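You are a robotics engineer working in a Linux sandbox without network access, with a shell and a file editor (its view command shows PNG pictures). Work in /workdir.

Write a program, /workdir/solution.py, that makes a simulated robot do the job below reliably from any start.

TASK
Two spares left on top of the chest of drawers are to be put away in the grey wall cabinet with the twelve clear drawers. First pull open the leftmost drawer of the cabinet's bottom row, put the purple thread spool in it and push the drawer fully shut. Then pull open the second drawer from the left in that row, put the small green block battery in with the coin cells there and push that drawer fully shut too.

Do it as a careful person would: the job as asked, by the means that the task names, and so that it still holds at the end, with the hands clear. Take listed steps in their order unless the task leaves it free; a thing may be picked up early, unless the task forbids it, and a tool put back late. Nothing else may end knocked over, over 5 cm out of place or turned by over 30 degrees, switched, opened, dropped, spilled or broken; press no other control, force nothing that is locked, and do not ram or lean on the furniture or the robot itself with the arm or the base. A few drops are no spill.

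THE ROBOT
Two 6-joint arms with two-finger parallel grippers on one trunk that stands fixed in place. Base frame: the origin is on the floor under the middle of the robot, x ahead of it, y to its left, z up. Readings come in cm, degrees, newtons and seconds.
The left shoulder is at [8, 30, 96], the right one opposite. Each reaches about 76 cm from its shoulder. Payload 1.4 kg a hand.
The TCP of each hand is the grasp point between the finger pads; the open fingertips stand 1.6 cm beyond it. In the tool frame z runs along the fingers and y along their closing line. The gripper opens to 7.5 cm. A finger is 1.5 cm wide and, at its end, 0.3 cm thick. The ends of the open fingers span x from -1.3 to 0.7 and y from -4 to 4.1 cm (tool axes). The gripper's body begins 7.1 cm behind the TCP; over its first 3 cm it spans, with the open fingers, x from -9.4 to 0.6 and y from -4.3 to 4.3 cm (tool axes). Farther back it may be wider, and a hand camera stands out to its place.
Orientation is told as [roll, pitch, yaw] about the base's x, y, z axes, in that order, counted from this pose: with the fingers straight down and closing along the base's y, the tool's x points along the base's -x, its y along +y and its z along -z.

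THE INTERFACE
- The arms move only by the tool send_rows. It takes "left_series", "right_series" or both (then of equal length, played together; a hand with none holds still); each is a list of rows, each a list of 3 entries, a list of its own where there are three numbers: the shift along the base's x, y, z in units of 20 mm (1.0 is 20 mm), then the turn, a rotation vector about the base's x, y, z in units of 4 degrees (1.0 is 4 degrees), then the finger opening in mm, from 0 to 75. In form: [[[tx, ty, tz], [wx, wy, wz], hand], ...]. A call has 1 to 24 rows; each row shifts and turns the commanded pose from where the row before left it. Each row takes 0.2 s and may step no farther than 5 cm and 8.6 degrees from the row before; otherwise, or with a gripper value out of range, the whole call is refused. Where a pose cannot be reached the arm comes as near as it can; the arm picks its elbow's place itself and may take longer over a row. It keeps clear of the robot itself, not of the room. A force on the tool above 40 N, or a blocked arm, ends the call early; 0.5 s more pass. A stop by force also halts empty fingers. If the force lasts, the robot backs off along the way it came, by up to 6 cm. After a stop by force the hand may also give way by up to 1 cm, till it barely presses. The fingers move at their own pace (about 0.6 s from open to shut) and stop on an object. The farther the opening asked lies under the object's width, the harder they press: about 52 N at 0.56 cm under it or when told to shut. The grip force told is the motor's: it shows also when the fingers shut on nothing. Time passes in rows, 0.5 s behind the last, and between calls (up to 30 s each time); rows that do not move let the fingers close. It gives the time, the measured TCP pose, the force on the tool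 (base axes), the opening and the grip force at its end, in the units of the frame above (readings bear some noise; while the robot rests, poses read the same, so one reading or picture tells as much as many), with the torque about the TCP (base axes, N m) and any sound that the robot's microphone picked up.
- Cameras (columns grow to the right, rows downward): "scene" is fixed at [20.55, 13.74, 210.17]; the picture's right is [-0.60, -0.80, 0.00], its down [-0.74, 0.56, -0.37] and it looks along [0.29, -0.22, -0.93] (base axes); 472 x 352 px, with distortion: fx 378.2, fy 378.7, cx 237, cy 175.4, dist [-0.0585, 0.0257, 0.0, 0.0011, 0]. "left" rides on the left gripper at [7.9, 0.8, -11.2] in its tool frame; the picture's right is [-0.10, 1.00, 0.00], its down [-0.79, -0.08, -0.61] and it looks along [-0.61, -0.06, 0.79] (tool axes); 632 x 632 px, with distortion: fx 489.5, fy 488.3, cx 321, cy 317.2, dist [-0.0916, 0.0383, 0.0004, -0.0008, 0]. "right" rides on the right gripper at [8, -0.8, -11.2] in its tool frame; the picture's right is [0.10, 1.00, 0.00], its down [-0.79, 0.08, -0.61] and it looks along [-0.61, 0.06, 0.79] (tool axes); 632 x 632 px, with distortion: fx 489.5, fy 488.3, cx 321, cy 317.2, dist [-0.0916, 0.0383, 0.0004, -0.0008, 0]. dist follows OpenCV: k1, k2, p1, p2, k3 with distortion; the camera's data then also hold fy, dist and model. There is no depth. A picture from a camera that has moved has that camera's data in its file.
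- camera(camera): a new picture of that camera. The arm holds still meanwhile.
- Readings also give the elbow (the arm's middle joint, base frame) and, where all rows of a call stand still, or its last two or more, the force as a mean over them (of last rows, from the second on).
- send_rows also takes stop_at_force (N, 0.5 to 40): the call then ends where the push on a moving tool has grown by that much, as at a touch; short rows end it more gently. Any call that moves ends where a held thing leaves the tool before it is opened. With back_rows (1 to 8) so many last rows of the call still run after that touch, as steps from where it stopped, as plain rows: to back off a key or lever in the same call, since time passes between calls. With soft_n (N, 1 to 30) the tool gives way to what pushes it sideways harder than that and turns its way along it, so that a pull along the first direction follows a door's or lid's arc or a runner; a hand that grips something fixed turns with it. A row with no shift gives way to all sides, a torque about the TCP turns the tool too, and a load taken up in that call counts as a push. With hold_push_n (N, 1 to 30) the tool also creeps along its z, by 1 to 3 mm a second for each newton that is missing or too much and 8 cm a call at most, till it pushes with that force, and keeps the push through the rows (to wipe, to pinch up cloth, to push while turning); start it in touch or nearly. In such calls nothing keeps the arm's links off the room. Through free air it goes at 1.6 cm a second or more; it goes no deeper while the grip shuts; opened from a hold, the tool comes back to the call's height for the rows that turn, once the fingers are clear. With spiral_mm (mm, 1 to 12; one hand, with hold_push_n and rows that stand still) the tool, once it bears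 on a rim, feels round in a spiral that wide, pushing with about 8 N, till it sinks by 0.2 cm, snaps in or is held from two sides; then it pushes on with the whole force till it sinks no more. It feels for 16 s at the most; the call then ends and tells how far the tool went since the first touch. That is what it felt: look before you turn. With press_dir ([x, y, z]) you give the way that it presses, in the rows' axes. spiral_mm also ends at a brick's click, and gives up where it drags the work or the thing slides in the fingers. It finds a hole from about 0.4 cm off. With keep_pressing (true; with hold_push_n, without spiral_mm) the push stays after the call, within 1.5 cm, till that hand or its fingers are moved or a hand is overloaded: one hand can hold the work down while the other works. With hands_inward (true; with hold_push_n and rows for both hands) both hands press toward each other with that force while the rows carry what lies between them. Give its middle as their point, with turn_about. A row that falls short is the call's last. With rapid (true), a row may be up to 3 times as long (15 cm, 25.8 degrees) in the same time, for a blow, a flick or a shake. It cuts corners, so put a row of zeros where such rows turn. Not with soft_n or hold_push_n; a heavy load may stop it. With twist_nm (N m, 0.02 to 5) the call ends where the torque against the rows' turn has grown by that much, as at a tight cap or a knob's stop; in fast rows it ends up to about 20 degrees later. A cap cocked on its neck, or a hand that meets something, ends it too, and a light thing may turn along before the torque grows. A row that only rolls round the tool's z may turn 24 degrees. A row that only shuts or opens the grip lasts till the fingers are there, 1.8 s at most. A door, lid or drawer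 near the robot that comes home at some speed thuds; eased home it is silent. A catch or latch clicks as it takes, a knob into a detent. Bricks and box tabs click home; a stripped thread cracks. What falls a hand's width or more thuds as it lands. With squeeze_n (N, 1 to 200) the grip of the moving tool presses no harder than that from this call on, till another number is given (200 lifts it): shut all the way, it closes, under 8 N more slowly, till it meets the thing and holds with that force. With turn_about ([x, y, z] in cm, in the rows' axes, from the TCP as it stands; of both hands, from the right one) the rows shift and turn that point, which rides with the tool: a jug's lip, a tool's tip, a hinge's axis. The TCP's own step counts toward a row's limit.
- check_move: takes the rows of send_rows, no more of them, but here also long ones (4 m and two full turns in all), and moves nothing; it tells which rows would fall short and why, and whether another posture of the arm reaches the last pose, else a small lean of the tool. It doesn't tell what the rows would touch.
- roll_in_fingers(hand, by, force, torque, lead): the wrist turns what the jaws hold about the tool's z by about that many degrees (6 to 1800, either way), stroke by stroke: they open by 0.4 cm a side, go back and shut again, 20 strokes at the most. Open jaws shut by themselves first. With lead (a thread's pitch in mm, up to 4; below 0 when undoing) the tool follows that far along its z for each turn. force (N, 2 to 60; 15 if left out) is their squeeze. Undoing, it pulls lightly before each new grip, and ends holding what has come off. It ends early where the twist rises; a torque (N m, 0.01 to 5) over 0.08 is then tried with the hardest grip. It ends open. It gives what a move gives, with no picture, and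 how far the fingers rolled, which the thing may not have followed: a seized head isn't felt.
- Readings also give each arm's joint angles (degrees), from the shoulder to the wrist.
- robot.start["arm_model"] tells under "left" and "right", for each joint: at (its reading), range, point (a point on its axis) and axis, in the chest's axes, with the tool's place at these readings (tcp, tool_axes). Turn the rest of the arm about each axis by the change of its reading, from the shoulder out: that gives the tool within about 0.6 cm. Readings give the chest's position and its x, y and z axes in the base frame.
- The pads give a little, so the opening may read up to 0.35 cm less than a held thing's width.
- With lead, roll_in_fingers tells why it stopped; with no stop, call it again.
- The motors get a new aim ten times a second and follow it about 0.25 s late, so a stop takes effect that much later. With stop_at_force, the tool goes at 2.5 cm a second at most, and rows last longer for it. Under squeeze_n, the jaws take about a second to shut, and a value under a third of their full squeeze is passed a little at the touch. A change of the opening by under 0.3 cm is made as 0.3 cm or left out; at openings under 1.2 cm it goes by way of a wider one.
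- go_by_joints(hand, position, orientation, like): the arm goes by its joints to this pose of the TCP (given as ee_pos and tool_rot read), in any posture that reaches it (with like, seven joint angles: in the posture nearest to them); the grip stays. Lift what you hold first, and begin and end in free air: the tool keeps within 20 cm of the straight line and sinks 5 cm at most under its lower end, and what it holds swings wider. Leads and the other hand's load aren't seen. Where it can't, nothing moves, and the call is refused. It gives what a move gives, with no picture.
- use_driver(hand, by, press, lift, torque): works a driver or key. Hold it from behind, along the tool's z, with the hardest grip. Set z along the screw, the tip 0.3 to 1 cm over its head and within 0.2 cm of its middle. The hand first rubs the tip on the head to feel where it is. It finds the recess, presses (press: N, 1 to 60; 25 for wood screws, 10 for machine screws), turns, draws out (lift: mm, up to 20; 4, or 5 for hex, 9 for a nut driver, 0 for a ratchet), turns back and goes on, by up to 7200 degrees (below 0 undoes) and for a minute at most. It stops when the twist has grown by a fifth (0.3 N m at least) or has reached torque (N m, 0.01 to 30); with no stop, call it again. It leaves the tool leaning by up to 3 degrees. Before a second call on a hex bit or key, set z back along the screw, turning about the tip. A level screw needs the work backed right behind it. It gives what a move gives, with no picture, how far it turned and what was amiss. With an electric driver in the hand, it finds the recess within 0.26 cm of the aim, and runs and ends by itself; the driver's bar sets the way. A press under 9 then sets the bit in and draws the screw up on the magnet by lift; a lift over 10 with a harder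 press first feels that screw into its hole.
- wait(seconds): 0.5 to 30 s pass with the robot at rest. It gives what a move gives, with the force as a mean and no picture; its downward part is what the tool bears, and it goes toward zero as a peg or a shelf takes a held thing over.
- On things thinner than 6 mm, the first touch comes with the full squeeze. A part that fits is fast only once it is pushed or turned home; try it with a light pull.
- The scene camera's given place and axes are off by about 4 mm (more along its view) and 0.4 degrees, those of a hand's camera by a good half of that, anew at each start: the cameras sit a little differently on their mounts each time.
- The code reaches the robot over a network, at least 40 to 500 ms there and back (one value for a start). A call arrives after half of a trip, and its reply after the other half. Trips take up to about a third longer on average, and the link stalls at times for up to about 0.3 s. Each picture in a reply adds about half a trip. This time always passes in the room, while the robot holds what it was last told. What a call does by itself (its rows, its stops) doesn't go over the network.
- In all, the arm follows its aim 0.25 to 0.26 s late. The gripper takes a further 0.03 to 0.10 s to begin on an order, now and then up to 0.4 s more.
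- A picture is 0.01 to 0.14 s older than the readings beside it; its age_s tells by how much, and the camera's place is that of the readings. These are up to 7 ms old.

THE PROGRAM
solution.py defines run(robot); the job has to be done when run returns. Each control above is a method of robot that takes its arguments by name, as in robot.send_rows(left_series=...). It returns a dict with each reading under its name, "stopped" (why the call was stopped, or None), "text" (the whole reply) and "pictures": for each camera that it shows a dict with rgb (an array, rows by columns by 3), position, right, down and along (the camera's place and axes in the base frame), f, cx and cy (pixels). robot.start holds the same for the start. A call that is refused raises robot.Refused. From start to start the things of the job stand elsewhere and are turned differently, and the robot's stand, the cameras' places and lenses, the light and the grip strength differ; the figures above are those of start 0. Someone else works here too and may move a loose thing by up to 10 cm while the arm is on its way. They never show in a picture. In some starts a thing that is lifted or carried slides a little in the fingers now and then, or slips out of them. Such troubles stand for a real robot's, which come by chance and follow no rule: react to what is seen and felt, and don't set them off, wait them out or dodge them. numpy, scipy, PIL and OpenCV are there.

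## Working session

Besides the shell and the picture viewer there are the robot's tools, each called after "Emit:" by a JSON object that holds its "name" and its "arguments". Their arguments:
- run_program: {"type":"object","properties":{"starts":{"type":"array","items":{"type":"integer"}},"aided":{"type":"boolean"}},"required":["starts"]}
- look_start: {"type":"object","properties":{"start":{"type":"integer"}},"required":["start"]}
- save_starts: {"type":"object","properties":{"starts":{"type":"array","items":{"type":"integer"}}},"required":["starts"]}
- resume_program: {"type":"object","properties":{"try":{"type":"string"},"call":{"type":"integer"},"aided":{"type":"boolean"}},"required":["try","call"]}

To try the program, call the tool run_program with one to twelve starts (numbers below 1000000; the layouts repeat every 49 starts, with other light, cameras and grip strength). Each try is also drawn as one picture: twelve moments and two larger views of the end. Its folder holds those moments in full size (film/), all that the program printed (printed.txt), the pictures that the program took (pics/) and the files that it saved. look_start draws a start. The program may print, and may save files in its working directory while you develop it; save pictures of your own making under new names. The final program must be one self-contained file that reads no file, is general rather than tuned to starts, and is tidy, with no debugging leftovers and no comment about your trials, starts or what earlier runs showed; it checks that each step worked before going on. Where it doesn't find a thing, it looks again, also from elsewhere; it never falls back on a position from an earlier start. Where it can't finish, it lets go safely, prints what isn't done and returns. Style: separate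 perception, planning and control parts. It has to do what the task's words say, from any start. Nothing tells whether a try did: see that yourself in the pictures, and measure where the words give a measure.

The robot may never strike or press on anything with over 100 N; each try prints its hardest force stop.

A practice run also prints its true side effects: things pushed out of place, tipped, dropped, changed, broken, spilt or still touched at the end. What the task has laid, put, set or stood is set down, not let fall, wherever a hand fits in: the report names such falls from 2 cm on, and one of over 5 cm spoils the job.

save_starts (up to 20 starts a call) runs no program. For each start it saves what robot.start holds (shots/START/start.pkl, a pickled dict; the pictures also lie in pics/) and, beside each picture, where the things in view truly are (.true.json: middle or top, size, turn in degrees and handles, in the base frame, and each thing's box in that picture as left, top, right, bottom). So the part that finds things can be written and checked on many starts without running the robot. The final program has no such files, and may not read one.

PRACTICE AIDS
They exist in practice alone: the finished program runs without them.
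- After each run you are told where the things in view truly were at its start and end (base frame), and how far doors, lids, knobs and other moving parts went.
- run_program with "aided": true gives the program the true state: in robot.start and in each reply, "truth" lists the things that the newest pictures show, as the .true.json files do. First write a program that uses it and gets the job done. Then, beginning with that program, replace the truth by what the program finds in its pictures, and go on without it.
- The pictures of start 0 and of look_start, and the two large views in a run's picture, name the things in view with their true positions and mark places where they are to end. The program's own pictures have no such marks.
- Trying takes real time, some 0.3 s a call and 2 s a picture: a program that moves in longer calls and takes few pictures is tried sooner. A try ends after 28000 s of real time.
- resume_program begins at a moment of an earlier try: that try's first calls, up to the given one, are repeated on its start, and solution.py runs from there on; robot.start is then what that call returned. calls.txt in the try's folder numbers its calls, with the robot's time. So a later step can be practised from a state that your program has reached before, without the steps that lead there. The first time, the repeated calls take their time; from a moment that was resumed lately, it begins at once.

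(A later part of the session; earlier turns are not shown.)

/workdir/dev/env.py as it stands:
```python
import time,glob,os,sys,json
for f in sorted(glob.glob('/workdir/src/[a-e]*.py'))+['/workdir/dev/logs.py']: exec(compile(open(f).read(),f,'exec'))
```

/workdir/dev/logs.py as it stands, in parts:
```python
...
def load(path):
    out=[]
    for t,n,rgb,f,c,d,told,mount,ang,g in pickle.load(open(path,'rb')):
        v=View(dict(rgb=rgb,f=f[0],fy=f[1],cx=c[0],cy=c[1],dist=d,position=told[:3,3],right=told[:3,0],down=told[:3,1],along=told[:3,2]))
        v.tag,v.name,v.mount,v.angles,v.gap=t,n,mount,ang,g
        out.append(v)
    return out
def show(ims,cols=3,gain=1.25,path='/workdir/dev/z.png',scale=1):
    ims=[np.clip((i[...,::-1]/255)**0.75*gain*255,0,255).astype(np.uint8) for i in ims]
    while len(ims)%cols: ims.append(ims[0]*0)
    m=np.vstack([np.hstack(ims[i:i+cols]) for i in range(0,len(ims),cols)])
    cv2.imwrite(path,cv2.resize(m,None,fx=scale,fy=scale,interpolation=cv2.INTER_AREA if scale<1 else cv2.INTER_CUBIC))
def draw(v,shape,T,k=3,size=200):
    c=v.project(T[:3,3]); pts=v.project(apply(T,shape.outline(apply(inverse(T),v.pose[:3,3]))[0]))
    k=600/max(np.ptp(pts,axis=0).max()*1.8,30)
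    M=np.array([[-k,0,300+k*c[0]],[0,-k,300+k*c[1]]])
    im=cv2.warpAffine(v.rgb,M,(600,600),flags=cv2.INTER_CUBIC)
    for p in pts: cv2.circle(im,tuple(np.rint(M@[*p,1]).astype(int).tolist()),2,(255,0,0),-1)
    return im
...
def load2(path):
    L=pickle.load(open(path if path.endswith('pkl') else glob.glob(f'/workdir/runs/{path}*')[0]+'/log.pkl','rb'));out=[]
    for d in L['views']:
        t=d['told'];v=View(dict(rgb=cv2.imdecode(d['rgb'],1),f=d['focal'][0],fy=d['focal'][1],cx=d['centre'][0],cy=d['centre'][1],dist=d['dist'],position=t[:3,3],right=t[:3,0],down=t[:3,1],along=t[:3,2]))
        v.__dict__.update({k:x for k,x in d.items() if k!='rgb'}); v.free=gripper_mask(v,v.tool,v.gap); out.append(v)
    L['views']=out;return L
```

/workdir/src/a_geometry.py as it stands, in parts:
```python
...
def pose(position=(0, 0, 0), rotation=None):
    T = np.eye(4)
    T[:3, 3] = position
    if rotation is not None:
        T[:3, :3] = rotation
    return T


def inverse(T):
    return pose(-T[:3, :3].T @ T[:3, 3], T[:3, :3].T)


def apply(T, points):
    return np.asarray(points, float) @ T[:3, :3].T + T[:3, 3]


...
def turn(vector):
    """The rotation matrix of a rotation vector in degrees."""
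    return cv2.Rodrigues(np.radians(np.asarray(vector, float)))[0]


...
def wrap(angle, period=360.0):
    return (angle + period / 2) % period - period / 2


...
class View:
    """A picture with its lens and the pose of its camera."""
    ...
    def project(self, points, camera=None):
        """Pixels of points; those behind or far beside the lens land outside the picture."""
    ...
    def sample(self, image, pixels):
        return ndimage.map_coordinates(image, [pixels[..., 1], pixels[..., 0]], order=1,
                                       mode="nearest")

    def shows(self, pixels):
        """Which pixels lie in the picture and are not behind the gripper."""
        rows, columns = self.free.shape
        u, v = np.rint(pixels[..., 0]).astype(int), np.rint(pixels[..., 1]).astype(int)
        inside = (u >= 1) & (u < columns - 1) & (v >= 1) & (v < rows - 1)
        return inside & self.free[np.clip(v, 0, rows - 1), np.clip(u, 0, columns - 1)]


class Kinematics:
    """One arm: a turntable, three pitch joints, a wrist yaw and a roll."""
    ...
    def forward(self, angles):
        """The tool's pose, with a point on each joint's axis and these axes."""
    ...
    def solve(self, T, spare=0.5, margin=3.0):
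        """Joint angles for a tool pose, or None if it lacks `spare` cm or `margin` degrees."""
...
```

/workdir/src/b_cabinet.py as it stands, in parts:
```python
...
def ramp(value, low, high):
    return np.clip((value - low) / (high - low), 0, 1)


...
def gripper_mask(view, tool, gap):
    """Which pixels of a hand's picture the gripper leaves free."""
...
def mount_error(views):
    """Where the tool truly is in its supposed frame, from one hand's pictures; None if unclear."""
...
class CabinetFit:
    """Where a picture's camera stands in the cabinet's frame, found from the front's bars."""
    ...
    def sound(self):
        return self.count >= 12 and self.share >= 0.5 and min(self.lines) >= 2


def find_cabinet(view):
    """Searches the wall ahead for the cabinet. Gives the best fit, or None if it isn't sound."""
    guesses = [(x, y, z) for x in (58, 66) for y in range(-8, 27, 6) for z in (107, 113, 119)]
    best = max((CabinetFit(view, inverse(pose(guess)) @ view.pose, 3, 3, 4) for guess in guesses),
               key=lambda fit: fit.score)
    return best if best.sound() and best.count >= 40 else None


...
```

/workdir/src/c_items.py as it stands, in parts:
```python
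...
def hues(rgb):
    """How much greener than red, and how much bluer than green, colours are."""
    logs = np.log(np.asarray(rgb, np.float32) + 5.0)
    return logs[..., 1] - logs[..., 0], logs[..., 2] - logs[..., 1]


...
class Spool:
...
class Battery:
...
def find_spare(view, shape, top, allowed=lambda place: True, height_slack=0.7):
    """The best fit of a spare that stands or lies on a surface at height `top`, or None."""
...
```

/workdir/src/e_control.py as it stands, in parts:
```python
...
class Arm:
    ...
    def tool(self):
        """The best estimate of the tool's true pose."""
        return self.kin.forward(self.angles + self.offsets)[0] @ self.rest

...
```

View /workdir/dev/z.png

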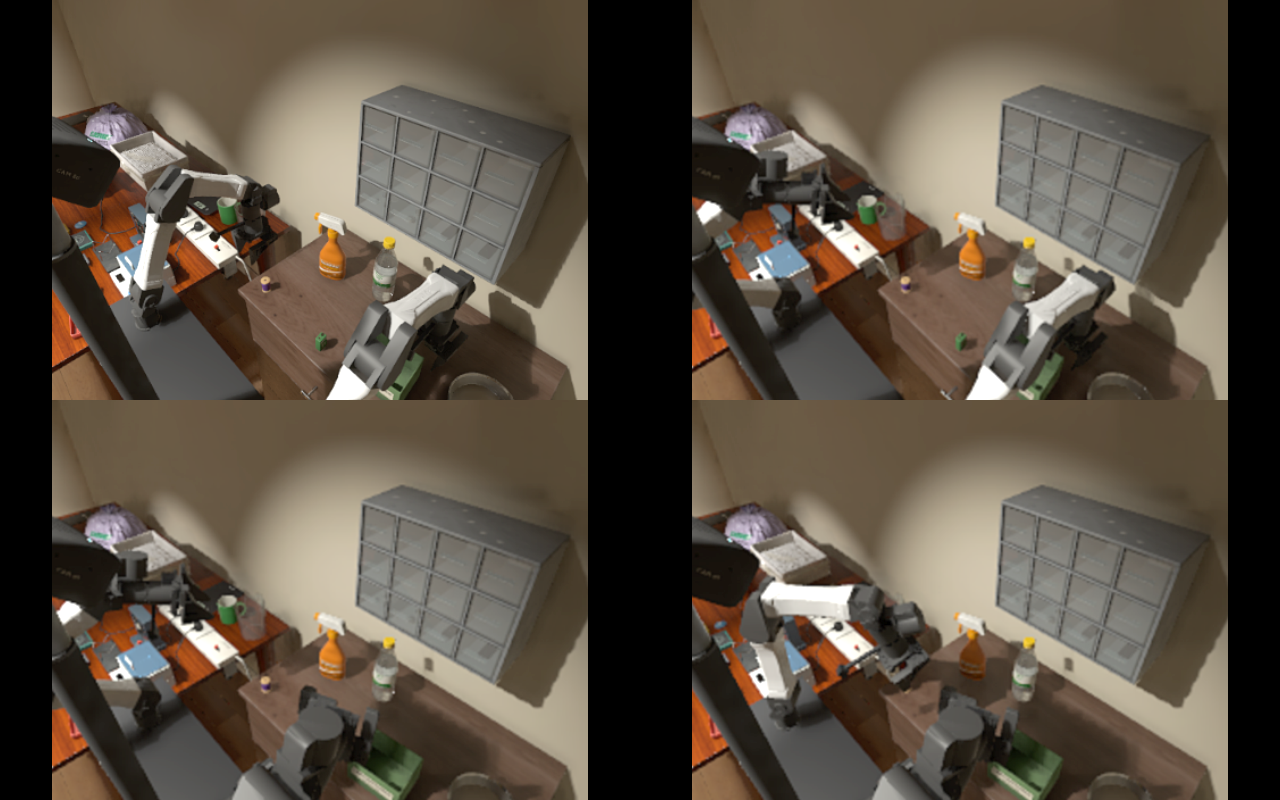

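```bash
cd /workdir && cat > dev/t8.py <<'E'
exec(open('dev/env.py').read())
def torque(k,q):
    T,P,A=k.forward(q)
    ms=[((P[1]+P[2])/2,1.0,1),((P[2]+P[3])/2,1.0,2),(P[4],0.4,3),(apply(T,[-3,0,-12]),0.8,5)]
    return np.array([sum(m*np.cross(p-P[j],[0,0,-1])@A[j] for p,m,l in ms if j<=l) for j in range(6)])/100*9.81
def kins(s):
    chest=pose(s["chest position"], np.array(s["chest axes"]).T)
    return {n:Kinematics(s['arm_model'][n],chest) for n in('left','right')}
def trueC(s): return pose(np.array([t for t in s['truth'] if t['name']=='bottom left parts cabinet drawer'][0]['handles'][0])+[.8,4.85,-5.33])
def show_views(V,K,C):
  for n in('left','right'):
    W=[v for v in V if v.name==n]
    for v in W: v.told_mount=getattr(v,'told_mount',v.mount); v.tool=v.told@inverse(v.told_mount); v.pose=v.told; v.free=np.ones_like(v.free)
    e=mount_error([v for v in W if v.gap>7.3])
    for v in W:
        v.free=gripper_mask(v,v.tool@e,v.gap)
        f=CabinetFit(v,inverse(C)@v.pose,4,1.5,4)
        if f.count<18 or not f.sound(): continue
        T=C@f.camera@inverse(v.told_mount)@e
        q=K[n].solve(T,0.01,-9)
        if q is not None: print(n[0],f.count,v.angles.round(),'err',q-v.angles,'tq',torque(K[n],v.angles))
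s=pickle.load(open('shots/0/start.pkl','rb'))
show_views(load('runs/005_start0/log.pkl')[:16],kins(s),pose([64.8,6.45,113.27]))
for st in(4,8,26,2):
    print(st);L=load2(f'008_start{st}');show_views(L['views'],kins(L['start']),trueC(L['start']))
for st in(4,8,26):
    L=load2(f'008_start{st}');print(st)
    for m in L['moves']:
        if len(m['aims']) and m['name']=='left': print('move',(m['aims'][-1]-m['before']).round(1),'lack',m['aims'][-1]-m['angles'],m['force'])
E
python dev/t8.py
```

```text
l 76 [ -4. -54. 120.  36.  61.  -6.] err [-0.78 -2.29  0.76  0.86 -1.94 -2.89] tq [ 0.   -1.15  4.52  1.18  0.03 -0.  ]
l 49 [ 37. -22. 104.  35. 106.   8.] err [ 0.25 -0.97  1.15  0.02 -0.96 -3.35] tq [ 0.    2.34  5.01  1.12 -0.04  0.  ]
l 54 [37.  5. 68. 42. 98.  4.] err [ 0.11 -1.01  1.77 -0.47 -1.37 -3.5 ] tq [ 0.    5.38  4.74  1.14 -0.02 -0.  ]
l 22 [35. -7. 91. 46. 97.  6.] err [ 0.24 -0.51  0.55  0.34 -1.18 -3.06] tq [ 0.    4.08  4.93  0.97 -0.02  0.  ]
l 33 [ 39.  -9. 117. -17. 119.  60.] err [ 0.34 -0.08  1.11 -1.04 -0.51 -4.05] tq [ 0.    4.35  5.43  1.24 -0.   -0.09]
l 61 [ 37. -13. 121. -17.  97. -60.] err [ 0.16 -0.54  0.97  0.17 -1.52 -3.6 ] tq [0.   3.82 5.42 1.22 0.   0.1 ]
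l 77 [ -4. -54. 121.  35.  61.  -6.] err [-0.71 -2.29  0.73  0.86 -1.88 -2.92] tq [ 0.   -1.17  4.51  1.18  0.03  0.  ]
l 23 [ 41.  20.  88. -17. 121. -90.] err [-0.51 -0.5   0.92  0.42 -2.34 -3.71] tq [ 0.    7.71  5.32  1.13 -0.    0.11]
r 78 [ -4. -54. 121.  36.  62.  -5.] err [-0.06 -2.2   0.87  0.48 -0.84  1.57] tq [ 0.   -1.17  4.52  1.18  0.03 -0.  ]
r 37 [ 37. -22. 103.  35. 106.   7.] err [ 0.7  -0.73  0.56  0.66  0.1   1.63] tq [ 0.    2.39  5.01  1.12 -0.04  0.  ]
r 23 [37.  5. 68. 42. 99.  4.] err [ 0.55 -1.    1.87 -0.71  0.13  1.43] tq [ 0.    5.34  4.76  1.14 -0.02  0.  ]
r 43 [ 40.  -9. 117. -17. 119.  60.] err [-0.27 -0.62  1.31 -0.39 -1.12  0.57] tq [ 0.    4.35  5.43  1.24 -0.   -0.09]
r 26 [ 37. -13. 120. -17.  97. -60.] err [ 0.47  0.15  1.16 -1.55 -0.42  0.99] tq [0.   3.82 5.42 1.22 0.   0.09]
r 79 [ -4. -54. 121.  35.  62.  -6.] err [ 0.06 -2.32  0.98  0.44 -0.72  1.55] tq [ 0.   -1.12  4.55  1.18  0.03  0.  ]
4
l 61 [  3. -51. 115.  42.  72.  -5.] err [-0.67 -1.61  0.92  0.91 -1.37 -1.46] tq [ 0.   -0.98  4.44  1.18  0.03 -0.  ]
l 37 [ 45. -20. 109.  26. 111.  10.] err [-0.42 -0.45  0.94  0.57 -1.07 -1.84] tq [ 0.    2.79  5.2   1.12 -0.05 -0.  ]
r 69 [  3. -51. 116.  41.  72.  -5.] err [-1.48 -2.77  1.16 -0.08 -2.82  2.26] tq [ 0.   -0.95  4.48  1.18  0.03  0.  ]
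r 33 [ 26. -30. 116.  28.  95.  -1.] err [ 0.72 -2.06  1.69 -0.49 -0.41  2.58] tq [ 0.    1.66  5.15  1.15 -0.01  0.01]
8
l 55 [  3. -51. 116.  42.  72.  -5.] err [ -1.12 -17.11  22.79  -9.37  -1.82   3.2 ] tq [ 0.   -1.    4.45  1.18  0.03 -0.  ]
l 51 [ 10. -34. 118.  32.  81.  -7.] err [ 0.32 -4.61  1.76 -1.26 -0.32  3.67] tq [0.   1.19 5.08 1.12 0.02 0.  ]
r 77 [  3. -51. 115.  42.  72.  -5.] err [ 3.89 -2.37  1.63 -0.25  5.3   0.35] tq [ 0.   -0.98  4.43  1.18  0.03 -0.  ]
r 36 [ 52. -12. 104.  25. 115.  12.] err [ 2.41  0.7   0.25 -0.02  4.52 -0.56] tq [ 0.    3.73  5.22  1.1  -0.06 -0.  ]
26
l 64 [  3. -51. 115.  42.  72.  -5.] err [ 3.14 -0.85  0.95  1.11  5.2   0.77] tq [ 0.   -1.    4.43  1.18  0.03 -0.  ]
l 47 [ 32. -29. 114.  27.  96.   3.] err [ 0.63  0.7   0.26  1.35  2.53 -0.64] tq [ 0.    1.75  5.15  1.16 -0.01 -0.  ]
r 51 [  3. -50. 116.  42.  72.  -5.] err [ -2.96 -17.76  20.8   -8.03  -3.4    1.54] tq [ 0.   -0.92  4.47  1.18  0.03 -0.  ]
r 36 [ 39. -22. 113.  29. 107.   5.] err [ 4.86 -4.81  2.16 -2.56  4.46  4.66] tq [ 0.    2.61  5.19  1.08 -0.05  0.01]
2
l 64 [  3. -51. 115.  42.  72.  -5.] err [ 3.14 -0.85  0.95  1.11  5.2   0.77] tq [ 0.   -1.    4.43  1.18  0.03 -0.  ]
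l 47 [ 32. -29. 114.  27.  96.   3.] err [ 0.63  0.7   0.26  1.35  2.53 -0.64] tq [ 0.    1.75  5.15  1.16 -0.01 -0.  ]
r 51 [  3. -50. 116.  42.  72.  -5.] err [ -2.96 -17.76  20.8   -8.03  -3.4    1.54] tq [ 0.   -0.92  4.47  1.18  0.03 -0.  ]
r 36 [ 39. -22. 113.  29. 107.   5.] err [ 4.86 -4.81  2.16 -2.56  4.46  4.66] tq [ 0.    2.61  5.19  1.08 -0.05  0.01]
4
move [ -0.3 -37.9  11.1  -3.1  -0.4   0.3] lack [-0.02 -0.71  0.66 -0.45 -0.16  0.07] [ 3.7 -0.4  1.2]
move [  2.9 -40.5  12.5 -16.6 -18.6  -5. ] lack [-0.28 -0.1   0.14 -0.42 -0.47 -0.19] [-0.3 -1.2  3.3]
move [ 41.9  31.1  -6.3 -17.4  39.6  15.1] lack [ 0.25  0.4  -0.24 -1.4   0.42  0.05] [ 0.8  1.6 -0.3]
move [  0.6  25.3 -21.5  43.3  -9.7  20.4] lack [ 0.1   0.28 -0.36  0.07 -0.32 -0.14] [0.7 0.2 0.7]
move [  3.1 -15.5  14.4 -26.4  14.6  -6. ] lack [ 0.21 -0.62  0.73 -1.3   0.43 -0.65] [ 3.1 -2.4  3.4]
move [ 1.  -2.  -2.  -5.6  3.2  3.1] lack [ 0.04 -0.5  -0.07 -0.71  0.02 -0.09] [ 3.  -1.2  2.7]
move [-0.1  2.3  2.9  7.6  0.  -8.3] lack [-0.09  0.27  0.42  0.2   0.15 -0.86] [ 0.1 -0.7  0.8]
move [ 1.4 -3.9  1.5 -6.6  0.6  4. ] lack [ 0.32 -0.99  0.69 -1.5   0.05 -0.02] [ 0.5  1.1 -1.8]
move [-3.   1.3 -3.5 -2.  -1.7  0.9] lack [-0.36  0.11 -0.14 -1.   -0.44 -0.05] [-2.1  1.3 -2.5]
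move [ 1.5 -0.1  5.7  6.7 -0.3 -0. ] lack [-0.   -0.16  0.86 -0.23 -0.15 -0.57] [-0.4  1.2  0.3]
move [ 0.4 -0.1 -4.3 -2.6 -1.6 -3.6] lack [-0.07 -0.33  0.11 -1.11 -0.78 -1.14] [-2.   3.8 -3.7]
move [-1.3  2.7  4.9 -4.4 -0.4 -1. ] lack [-0.08  0.22  0.55 -0.79 -0.06 -0.79] [-0.8 -0.5  2.2]
move [ 0.6 -3.1 -2.7  4.  -3.2  1.9] lack [ 0.17 -0.63 -0.22 -0.06 -0.43 -0.09] [ 2.3 -2.   2.4]
move [-2.9  2.3  2.2 -5.9  5.4 -5.2] lack [-0.33  0.19  0.51 -1.05  0.03 -0.99] [-0.5 -0.7  2.2]
move [ 1.2 -3.9 -1.5  4.  -5.8 -1.1] lack [ 0.2  -0.74 -0.25  0.1  -0.45 -0.48] [ 0.6  0.8 -2.4]
move [ 0.6 -0.5 -2.4 -1.8  0.2  5.1] lack [ 0.07 -0.43 -0.16 -0.94 -0.01 -0.33] [-0.8  3.1 -4.3]
move [-1.2  4.   1.5 -5.2  3.   2. ] lack [-0.06  0.09  0.81 -1.27  0.42 -0.18] [ 0.8 -0.7  1.3]
move [-56.7 -33.7   8.1  22.4 -34.1 -34.1] lack [-0.39  0.01 -0.15  0.44 -0.95 -0.66] [ 2.6 -3.   0.7]
8
move [  0.1 -38.5  11.3  -3.6   0.3   0.2] lack [ 0.09 -0.44  0.41 -0.16 -0.15  0.08] [ 0.9 -0.5  2.4]
move [  3.1 -39.4  12.3 -17.2 -18.6  -4.9] lack [-0.11  0.17 -0.14 -0.29 -0.58 -0.31] [-0.2  3.3  3.4]
move [ 7.2 17.9  2.2 -9.2  8.3 -2.9] lack [-0.31  0.61 -0.08 -0.11 -0.37 -0.65] [0.2 1.7 2.1]
move [  8.8  22.5 -13.   38.3  12.2   9.1] lack [ 0.42  0.34 -0.73  0.62  0.37  0.52] [-2.5  2.1 -4.2]
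move [ -1.1 -16.1  10.3 -24.    1.7  -2.2] lack [-0.16 -0.17  0.28 -0.41  0.32 -0.33] [ 0.4 -0.2  1.3]
move [ 0.7 -1.6 -2.5 -4.8  3.1  3.4] lack [ 0.16 -0.42 -0.49 -0.34  0.14  0.44] [-0.7  1.2 -2.7]
move [-0.   2.3  2.5  7.9  0.2 -7.7] lack [-0.26  0.1   0.46  0.49 -0.2  -0.59] [0.4 1.2 2. ]
move [ 1.2 -4.1  1.6 -6.3  0.2  4.3] lack [ 0.27 -0.49  0.38 -0.5   0.12  0.21] [ 2.1 -2.4  3.3]
move [-3.1  1.8 -3.8 -1.  -1.6  1.2] lack [-0.41  0.17 -0.81 -0.01 -0.3   0.19] [-1.9 -0.3 -2.9]
move [ 1.5 -0.1  5.   7.7 -0.2  0.2] lack [ 0.05 -0.24  0.48  0.59 -0.    0.14] [2.5 0.6 1.4]
move [ 0.5 -0.2 -4.7 -1.7 -1.4 -2.9] lack [-0.01 -0.15 -0.41 -0.55 -0.18 -0.46] [-1.2  1.9 -3.1]
move [-1.2  2.9  4.4 -3.8  0.2 -0.4] lack [-0.23  0.35 -0.01 -0.17 -0.07 -0.03] [ 0.5 -0.4  2.5]
move [ 0.4 -3.  -3.3  4.6 -3.2  2.7] lack [ 0.07 -0.32 -0.79  0.68 -0.49  0.33] [ 0.7  1.9 -4.4]
move [-3.   2.6  1.6 -5.2  5.4 -4.8] lack [-0.08 -0.05  0.3  -0.18  0.44 -0.15] [ 2.3 -2.2  3.5]
move [ 1.4 -4.1 -1.7  4.8 -5.4 -0.2] lack [ 0.17 -0.17 -0.51  0.47 -0.09 -0.02] [-0.8 -0.1 -3.4]
move [ 0.6  0.1 -2.7 -1.5  0.5  5.6] lack [ 0.04 -0.06 -0.39 -0.34  0.13  0.32] [-0.3  1.3 -0.4]
move [-1.2  4.4  1.3 -4.6  3.1  2.6] lack [-0.37  0.13  0.17 -0.23  0.12  0.05] [-2.4  0.7 -3.9]
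move [-28.1 -16.2  -4.9  23.3 -12.9 -13.8] lack [-0.66  0.03 -0.69  0.66 -0.64 -0.8 ] [-0.2 -1.2 -3.6]
26
move [  0.2 -37.9  11.1  -2.9   0.5   0.8] lack [ 0.21 -0.24  0.22 -0.28  0.36  0.1 ] [ 2.5 -0.2  3.1]
move [  2.5 -39.9  11.5 -16.1 -18.4  -5.5] lack [-0.11  0.1   0.15 -0.39 -0.65 -0.56] [0.1 2.  1.9]
move [ 29.5  22.1  -1.6 -15.3  24.2   8.1] lack [ 0.36  0.13 -0.66 -0.38  0.49  0.32] [-1.   2.1 -2.2]
move [  3.7  24.3 -17.2  40.3  -1.4  16.8] lack [ 0.23  0.55 -0.66  0.6  -0.06  0.47] [-0.4  1.8 -0.1]
move [  2.  -15.7  12.2 -25.   10.1  -4.3] lack [ 0.39 -0.48  0.54 -0.44  0.49 -0.06] [ 2.3 -0.5  1.9]
move [ 1.2 -1.9 -2.2 -4.8  3.3  3.7] lack [ 0.45 -0.32 -0.35 -0.24  0.55  0.46] [ 2.  -0.2 -0.6]
move [ 0.3  2.4  2.7  8.   0.6 -7.7] lack [ 0.13  0.22  0.43  0.65  0.21 -0.21] [0.5 0.2 1. ]
move [ 1.6 -4.   1.5 -6.2  0.6  4.6] lack [ 0.47 -0.44  0.2  -0.3   0.36  0.4 ] [ 2.4 -0.7  2.4]
move [-2.9  1.9 -4.  -0.8 -1.4  1.4] lack [ 0.07  0.27 -0.65 -0.33  0.19  0.47] [-2.1  0.5 -2.1]
move [2.  0.  5.2 7.4 0.3 0.5] lack [ 0.52 -0.11  0.38  0.37  0.39  0.22] [-1.3  0.3  0.5]
move [ 1.  -0.1 -4.8 -2.  -1.1 -2.8] lack [ 0.53 -0.22 -0.12 -0.25  0.31 -0.04] [ 1.1 -2.4  3.1]
move [-0.7  2.8  4.7 -3.5  0.7  0.1] lack [-0.15  0.21  0.44 -0.15  0.21 -0.  ] [-0.6 -2.1  1.9]
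move [ 0.5 -3.1 -2.8  4.6 -2.9  2.7] lack [ 0.27 -0.42 -0.56  0.61 -0.33  0.51] [ 0.8  0.6 -1.8]
move [-2.8  2.5  1.8 -5.2  5.5 -4.6] lack [-0.05  0.01  0.43 -0.45  0.69 -0.18] [-0.7 -0.4  1.4]
move [ 1.5 -4.1 -1.6  4.6 -5.1 -0.2] lack [ 0.09 -0.53 -0.34  0.48 -0.66 -0.03] [-0.1  0.9 -3.2]
move [ 0.5 -0.2 -2.5 -1.5 -0.   5.5] lack [ 0.22 -0.23 -0.31 -0.5   0.2   0.59] [-0.5  1.4 -1.1]
move [-1.   4.2  1.3 -4.8  3.2  2.9] lack [-0.12  0.21  0.5  -0.45  0.42  0.64] [-1.4 -0.1  1.6]
move [-46.2 -24.1   0.4  23.9 -26.5 -25.5] lack [ 0.21 -0.76  0.79  0.12  0.19  0.12] [ 0.6 -2.6  0.7]
```

```bash
cd /workdir && sed -i "s#glob.glob(f'/workdir/runs/{path}\*')\[0\]#glob.glob(f'/workdir/runs/*{path}')[-1]#" dev/logs.py && python - <<'E'
exec(open('dev/env.py').read())
ims=[]
for st in(4,8,13,2,21,26,35,6):
    L=load2(f'008_start{st}');V=L['views']
    ims+=[V[5].rgb[::-1,::-1],V[8].rgb[::-1,::-1]]
show(ims,4,gain=1.1,scale=0.62)
E
```

```text
(no output)
```

View /workdir/dev/z.png

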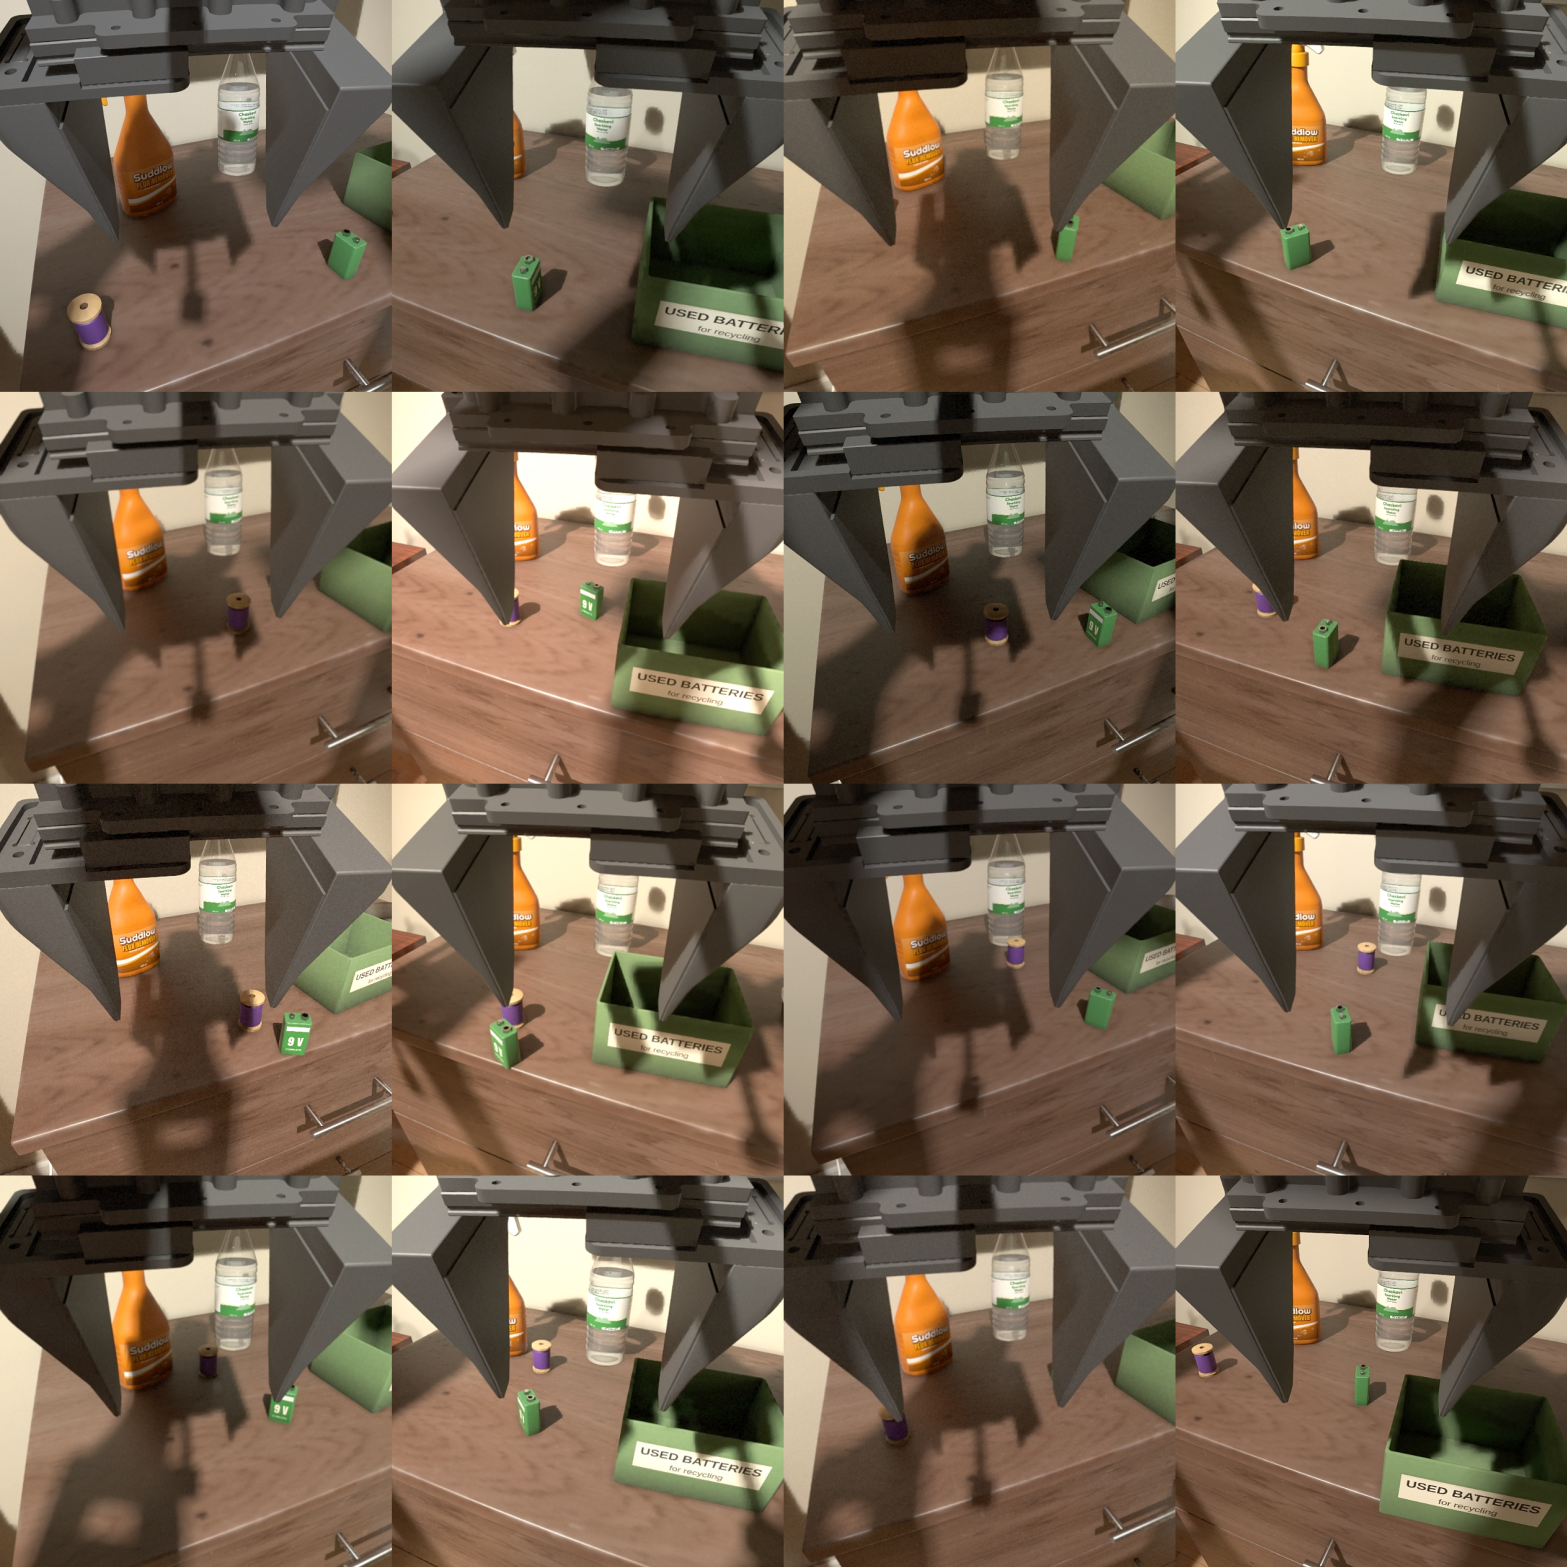

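```bash
cd /workdir && cat >> src/c_items.py <<'E'


# ======================================================================================
# Perception: the things that stand near the spares and have to be left alone
# ======================================================================================

class BatteryBox:
    half = np.array([7.0, 5.5, 4.0])
    coloured_up_to = 7.5

    @staticmethod
    def evidence(rgb):
        green, blue = hues(rgb)
        return ramp(green, -0.15, 0.08) * ramp(-blue, 0.08, 0.25)


class SprayBottle:
    half = np.array([5.0, 3.2, 11.3])
    coloured_up_to = 9.0

    @staticmethod
    def evidence(rgb):
        green, blue = hues(rgb)
        return ramp(-green, 0.1, 0.3) * ramp(-blue, 0.5, 0.8)


def find_bystander(views, kind, middle):
    """The pose on the top at which a thing of this kind best covers its colour, or None."""
    step = 0.5
    cells = np.stack(np.meshgrid(np.arange(-24, 24, step), np.arange(-44, 44, step), indexing="ij"), -1)
    heights = np.linspace(0.5, kind.coloured_up_to, 8)
    points = middle + np.stack([np.dstack([cells, np.full(cells.shape[:2], h)]) for h in heights])
    total, count = 0.0, 0.0
    for view in views:
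        pixels = view.project(points)
        shown = view.shows(pixels)
        total = total + np.sum(shown * view.sample(kind.evidence(view.soft), pixels), axis=0)
        count = count + shown.sum(axis=0)
    cover = (total / (count + 2)).astype(np.float32)
    patch = np.stack(np.meshgrid(*[np.arange(-20, 21) * step] * 2, [0], indexing="ij"), -1)[:, :, 0]
    best, best_score = None, 0.3
    for yaw in range(0, 180, 6):
        R = turn([0, 0, yaw])
        footprint = ramp(np.min(kind.half[:2] - np.abs(patch @ R)[..., :2], axis=2), -step / 2, step / 2)
        scores = cv2.filter2D(cover, -1, footprint / footprint.sum(), borderType=cv2.BORDER_CONSTANT)
        if scores.max() > best_score:
            place = cells[np.unravel_index(scores.argmax(), scores.shape)]
            best, best_score = pose(middle + np.append(place, kind.half[2]), R), scores.max()
    return best
E
cat > dev/t9.py <<'E'
exec(open('dev/env.py').read())
yaw=lambda T:np.degrees(np.arctan2(T[1,0],T[0,0]))
out=[]
for st in(4,8,13,2,21,26,35,6):
    L=load2(f'008_start{st}');V=L['views'];T={t['name']:t for t in L['start']['truth']}
    h=np.array(T['bottom left parts cabinet drawer']['handles'][0]);S=View(L['start']['pictures']['scene'])
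    for k,n in((BatteryBox,'used battery box'),(SprayBottle,'flux remover bottle')):
        r=[]
        for W in([V[5],V[6],V[8],V[9]],[V[5],V[6],V[8],V[9],S],[S]):
            P=find_bystander(W,k,np.array([h[0]-14,h[1]-8,86]))
            r.append(None if P is None else np.append(P[:2,3]-T[n]['centre'][:2],wrap(yaw(P)-T[n]['yaw'],180)).round(1))
        print(st,n[:4],*r)
    for sh,n in((Spool(),'thread spool'),(Battery(),'block battery')):
        for i in(5,8):
            t=time.time();f=find_spare(V[i],sh,86)
            if f: print('    ',n,i,'%.2f %.2f'%(f.score,f.seen),f.pose[:3,3]-T[n]['centre'],f.pose[2,2].round(1),'' if sh.round else wrap(yaw(f.pose)-T[n]['yaw'],180).round(),round(time.time()-t,1))
            if f and not sh.round: out.append(draw(V[i],sh,f.pose))
show(out,6,scale=0.45,gain=1.1)
E
python dev/t9.py
```

```text
4 used [ 2.7  1.3 36. ] [ 3.2 -0.2  6. ] [  1.2  -2.7 -78. ]
4 flux [ 2.2 -0.4 70. ] [  2.7   0.6 -80. ] [  2.7   0.6 -56. ]
     thread spool 5 0.77 1.00 [ 0.63  0.14 -0.54] 1.0  0.1
     block battery 5 0.84 1.00 [ 0.32 -0.35 -0.01] 1.0 -2.0 1.0
     block battery 8 0.76 0.60 [18.65 -8.78 -1.36] 0.0 88.0 1.1
8 used [ 5.7 -0.8 36. ] [ 0.2 -0.8  0. ] [-0.3 -0.8  0. ]
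8 flux [ 4.7 -0.9 88. ] [ 2.7 -1.4 76. ] [-0.3 -0.9 10. ]
     block battery 5 0.86 0.62 [ 2.42 -1.72 -0.97] 0.0 69.0 0.5
     block battery 8 0.88 0.90 [ 1.03 -0.45  0.25] 1.0 -1.0 0.7
13 used [ 4.3  0.1 18. ] [ 3.8 -0.4  6. ] None
13 flux [ 2.7 -0.4 70. ] [  1.7  -0.4 -80. ] [  1.7   0.1 -50. ]
     thread spool 5 0.70 1.00 [ 1.35 -0.9  -0.39] 1.0  0.1
     block battery 5 0.75 1.00 [32.15 -5.49 -2.05] 0.0 66.0 0.3
     block battery 8 0.72 1.00 [ 1.52  0.91 -0.53] 1.0 -1.0 1.8
2 used [ 3.2  1.3 24. ] [2.7 0.3 6. ] [ 2.2 -0.2  6. ]
2 flux [ 2.7  0.6 70. ] [ 2.7  0.6 70. ] [ 3.7 -2.4 28. ]
     thread spool 5 0.71 1.00 [0.01 0.25 0.14] 1.0  0.1
     block battery 5 0.84 1.00 [0.13 0.1  0.05] 1.0 -1.0 0.5
     block battery 8 0.75 1.00 [0.65 1.44 0.28] 1.0 5.0 1.4
21 used [ 4.2  0.7 12. ] [1.2 0.7 0. ] [0.2 0.2 0. ]
21 flux [ 3.2  0.1 70. ] [ 1.7  0.1 88. ] [  0.2   0.1 -56. ]
     thread spool 5 0.80 1.00 [ 1.48 -0.49 -0.26] 1.0  0.1
     thread spool 8 0.63 0.73 [1.22 0.75 0.01] 1.0  0.1
     block battery 5 0.75 1.00 [ 1.44 -0.8  -1.02] 1.0 -14.0 1.0
     block battery 8 0.68 1.00 [0.66 0.25 0.27] 1.0 -1.0 1.3
26 used [ 4.7  1.1 24. ] [1.2 1.1 0. ] [ 0.7 -0.4  0. ]
26 flux [ 3.2  1.1 70. ] [ 2.2  0.6 70. ] [ 2.2 -2.4 28. ]
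     thread spool 5 0.84 1.00 [ 2.42 -0.02 -0.68] 1.0  0.1
     thread spool 8 0.84 1.00 [2.26 2.33 0.14] 1.0  0.1
     block battery 5 0.83 1.00 [ 0.7   0.63 -0.  ] 1.0 3.0 0.6
     block battery 8 0.80 1.00 [1.45 1.53 0.38] 1.0 -2.0 1.3
35 used [ 4.2  0.  18. ] [2.2 0.  0. ] [ 1.7 -1.   0. ]
35 flux [ 2.7  0.  70. ] [ 3.2 -0.5 70. ] [ 5.2 -4.5 28. ]
     thread spool 5 0.78 1.00 [ 1.74 -0.32 -0.37] 1.0  0.1
     thread spool 8 0.81 1.00 [ 1.14  0.9  -0.11] 1.0  0.1
     block battery 5 0.69 1.00 [32.88 -9.08 -1.62] -0.0 86.0 1.0
     block battery 8 0.72 1.00 [0.31 0.45 0.1 ] 1.0 -6.0 1.3
6 used [ 3.2 -0.4  6. ] [1.7 0.6 6. ] [ 1.2  4.1 60. ]
6 flux [ 2.2 -0.9 70. ] [  1.7  -0.4 -80. ] [-31.3   3.1 -26. ]
     thread spool 5 0.77 0.52 [ 0.85 -0.78 -0.39] 1.0  0.1
     thread spool 8 0.87 1.00 [0.16 0.37 0.35] 1.0  0.1
     block battery 5 0.75 1.00 [32.35 -7.17 -2.18] -0.0 -74.0 0.4
     block battery 8 0.82 1.00 [ 0.51  0.44 -0.43] 1.0 -0.0 1.5
```

View /workdir/dev/z.png

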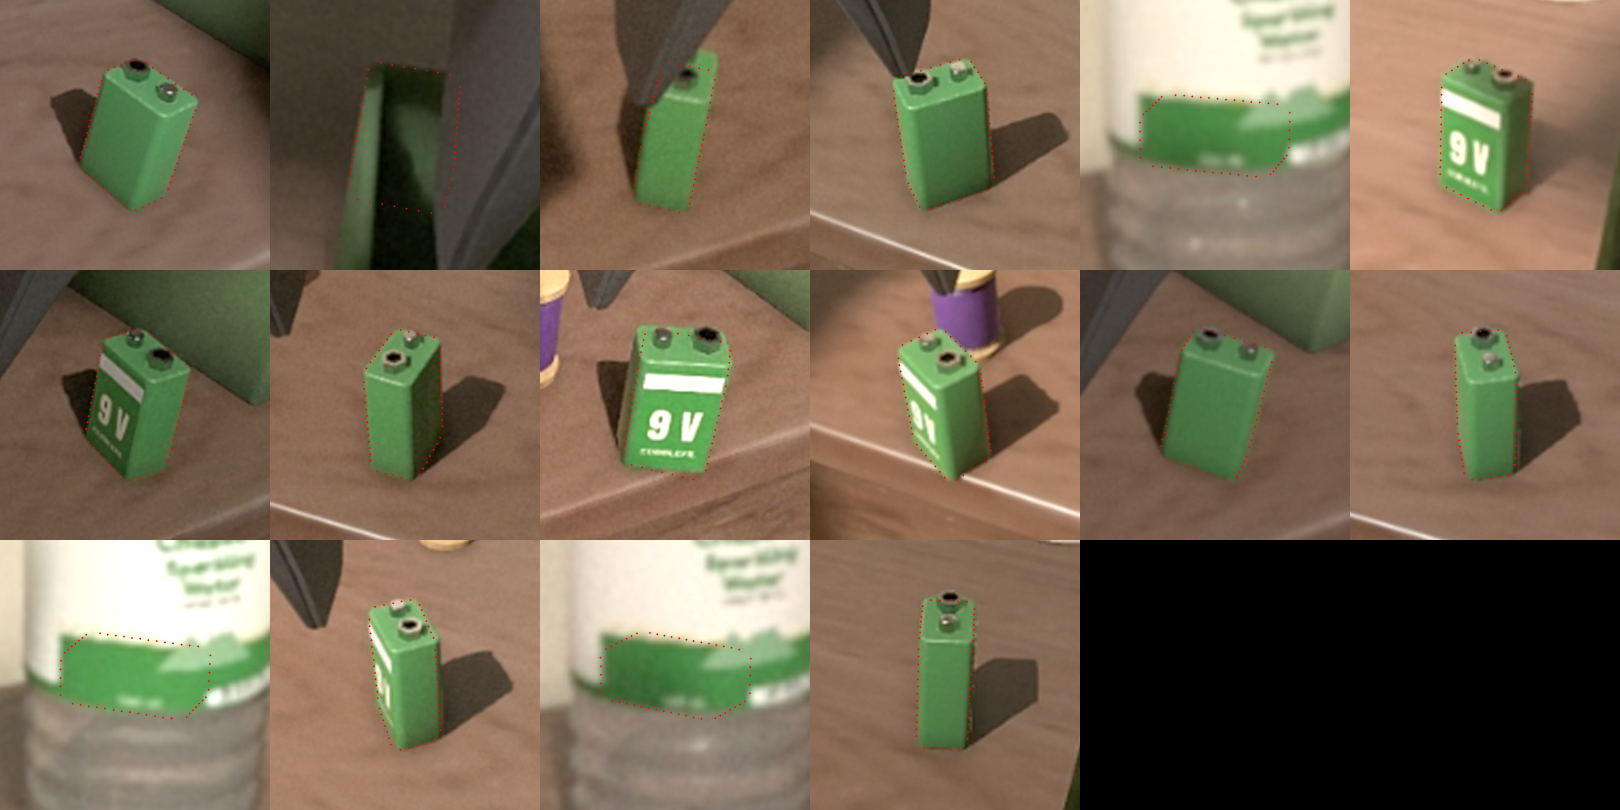

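```bash
cd /workdir && python - <<'E'
s=open('src/c_items.py').read()
a=s.index("class BatteryBox:")
s=s[:a]+'''def ring(radius, height):
    angles = np.radians(np.arange(0, 360, 45))
    return np.column_stack([radius * np.cos(angles), radius * np.sin(angles), np.full(8, height)])


class BatteryBox:
    hull = np.array([[x, y, z] for x in (-7.0, 7.0) for y in (-5.5, 5.5) for z in (0.0, 8.0)])
    yaws = (0, 45, 90, 135)
    half, radius = np.array([7.0, 5.5, 4.0]), 0.0

    @staticmethod
    def likeness(rgb):
        green, blue = hues(rgb)
        return ramp(green, -0.15, 0.08) * ramp(-blue, 0.08, 0.25)


class SprayBottle:
    hull = np.vstack([ring(3.3, 0.0), ring(3.3, 8.0), ring(1.2, 15.0)])
    yaws = (0,)
    half, radius = np.array([0.0, 0.0, 9.5]), 4.5

    @staticmethod
    def likeness(rgb):
        green, blue = hues(rgb)
        return ramp(-green, 0.1, 0.3) * ramp(-blue, 0.5, 0.8)


def find_bystander(views, kind, middle):
    """The pose of the foot, near `middle`, at which a thing's outline best covers its colour."""
    shrink = 4
    maps = []
    for view in views:
        area = (shrink * np.linalg.norm(view.pose[:3, 3] - middle) / view.focal[0]) ** 2
        worth = (2 * kind.likeness(view.soft) - 1) * ramp(view.soft.max(axis=2), 8, 30) * view.free
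        maps.append(area * cv2.resize(worth, None, fx=1 / shrink, fy=1 / shrink, interpolation=cv2.INTER_AREA))
    placed = lambda guess: pose(middle + [guess[0], guess[1], 0], turn([0, 0, guess[2]]))

    def cover(guess):
        total, corners = 0.0, apply(placed(guess), kind.hull)
        for view, worth in zip(views, maps):
            pixels = (view.project(corners) + 0.5) / shrink - 0.5
            inside = np.zeros(worth.shape, np.uint8)
            cv2.fillConvexPoly(inside, cv2.convexHull(np.rint(16 * pixels).astype(np.int32)), 1, shift=4)
            total += worth[inside > 0].sum()
        return total

    def climb(guess):
        for step in (2.0, 2.0, 1.0, 1.0, 1.0, 0.5, 0.5, 0.25):
            moves = [(x, y, yaw) for x in (0, -1, 1) for y in (0, -1, 1) for yaw in (0, -6, 6)[:len(kind.yaws)]]
            guess = max((guess + step * np.array(move) for move in moves), key=cover)
        return guess

    x, y, _ = max(((x, y, 90) for x in range(-16, 17, 4) for y in range(-36, 37, 4)), key=cover)
    best = max((climb(np.array([x, y, yaw], float)) for yaw in kind.yaws), key=cover)
    return placed(best) if cover(best) > 30 else None
'''
open('src/c_items.py','w').write(s)
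E
cat > dev/t10.py <<'E'
exec(open('dev/env.py').read())
exec(open('dev/t8.py').read().split('def show_views')[0].split('\n',1)[1])
obs=[]
for path in sys.argv[1:]:
  for d in sorted(glob.glob(f'runs/{path}_*')):
    L=load2(d+'/log.pkl');K=kins(L['start']);C=trueC(L['start'])
    for n in('left','right'):
        o=[]
        for v in L['views']:
            if v.name!=n or v.move==0 or v.pose[2,2]<-0.25: continue
            f=find_cabinet(v) if v.angles[1]<-45 else CabinetFit(v,inverse(C)@v.pose,3,2,4)
            m=[m for m in L['moves'][:v.move] if m['name']==n and len(m['aims'])][-1]
            if f and f.sound() and f.count>=18 and np.linalg.norm((C@f.camera-v.pose)[:3,3])<4: o.append((v.angles,v.mount,C@f.camera,f.spread,np.sign(m['aims'][-1]-m['angles'])))
        obs.append((d,n,K[n],o))
pickle.dump([(d,n,K.__dict__,o) for d,n,K,o in obs],open('dev/obs_'+'_'.join(sys.argv[1:])+'.pkl','wb'));print([len(o[3]) for o in obs])
E
python dev/t10.py 008
sed -i 's/P\[:2,3\]-T\[n\]/P[:2,3]-T[n]/' dev/t9.py; python - <<'E'
exec(open('dev/t9.py').read().split("    for sh,n in")[0].replace("print(st,n[:4],*r)","print(st,n[:4],*r,round(time.process_time()))"))
E
```

```text
[2, 2, 2, 2, 2, 2, 2, 2, 2, 2, 2, 2, 2, 2, 2, 2]
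4 used [ 1.  -0.9  3. ] [ 1.  -1.7  1.5] None 1
4 flux [ 0.7 -0.7 70. ] [ 0.7 -0.7 70. ] [ 2.2  0.6 70. ] 2
8 used [ 1.2 -0.8 -1.5] [ 1.  -0.8 -1.5] [ 0.2 -0.8 -1.5] 3
8 flux [ 2.7 -1.6 70. ] [ 1.7 -1.4 70. ] [-0.8 -1.1 70. ] 3
13 used [ 1.3 -1.6  1.5] None None 4
13 flux [ 1.2 -0.9 70. ] [ 0.5 -1.2 70. ] [ 0.5 -1.2 70. ] 4
2 used [1.2 1.3 0. ] [ 1.5  1.3 -1.5] [ 2.2 -1.7 12. ] 5
2 flux [-0.   0.3 70. ] [ 0.2  0.3 70. ] [ 3.2 -1.4 70. ] 5
21 used [1.5 0.4 0. ] [ 1.2  0.2 -1.5] [-0.3  0.7  3. ] 6
21 flux [ 1.5 -0.4 70. ] [ 0.5 -0.4 70. ] [-0.  -0.1 70. ] 7
26 used [2.  1.1 7.5] [ 2.   0.9 10.5] [ 0.7 -1.1  7.5] 8
26 flux [ 0.7  0.6 70. ] [ 1.   0.6 70. ] None 8
35 used [ 0.7  0.  -1.5] [ 1.  -0.5 -1.5] [ 1.7 -2.   3. ] 9
35 flux [ 1.  -0.2 70. ] [ 1.5 -0.5 70. ] None 9
6 used [0.2 0.1 0. ] [-0.   0.1  0. ] [0.2 0.4 0. ] 10
6 flux [ 0.7 -1.2 70. ] [ 0.2 -1.2 70. ] None 10
```

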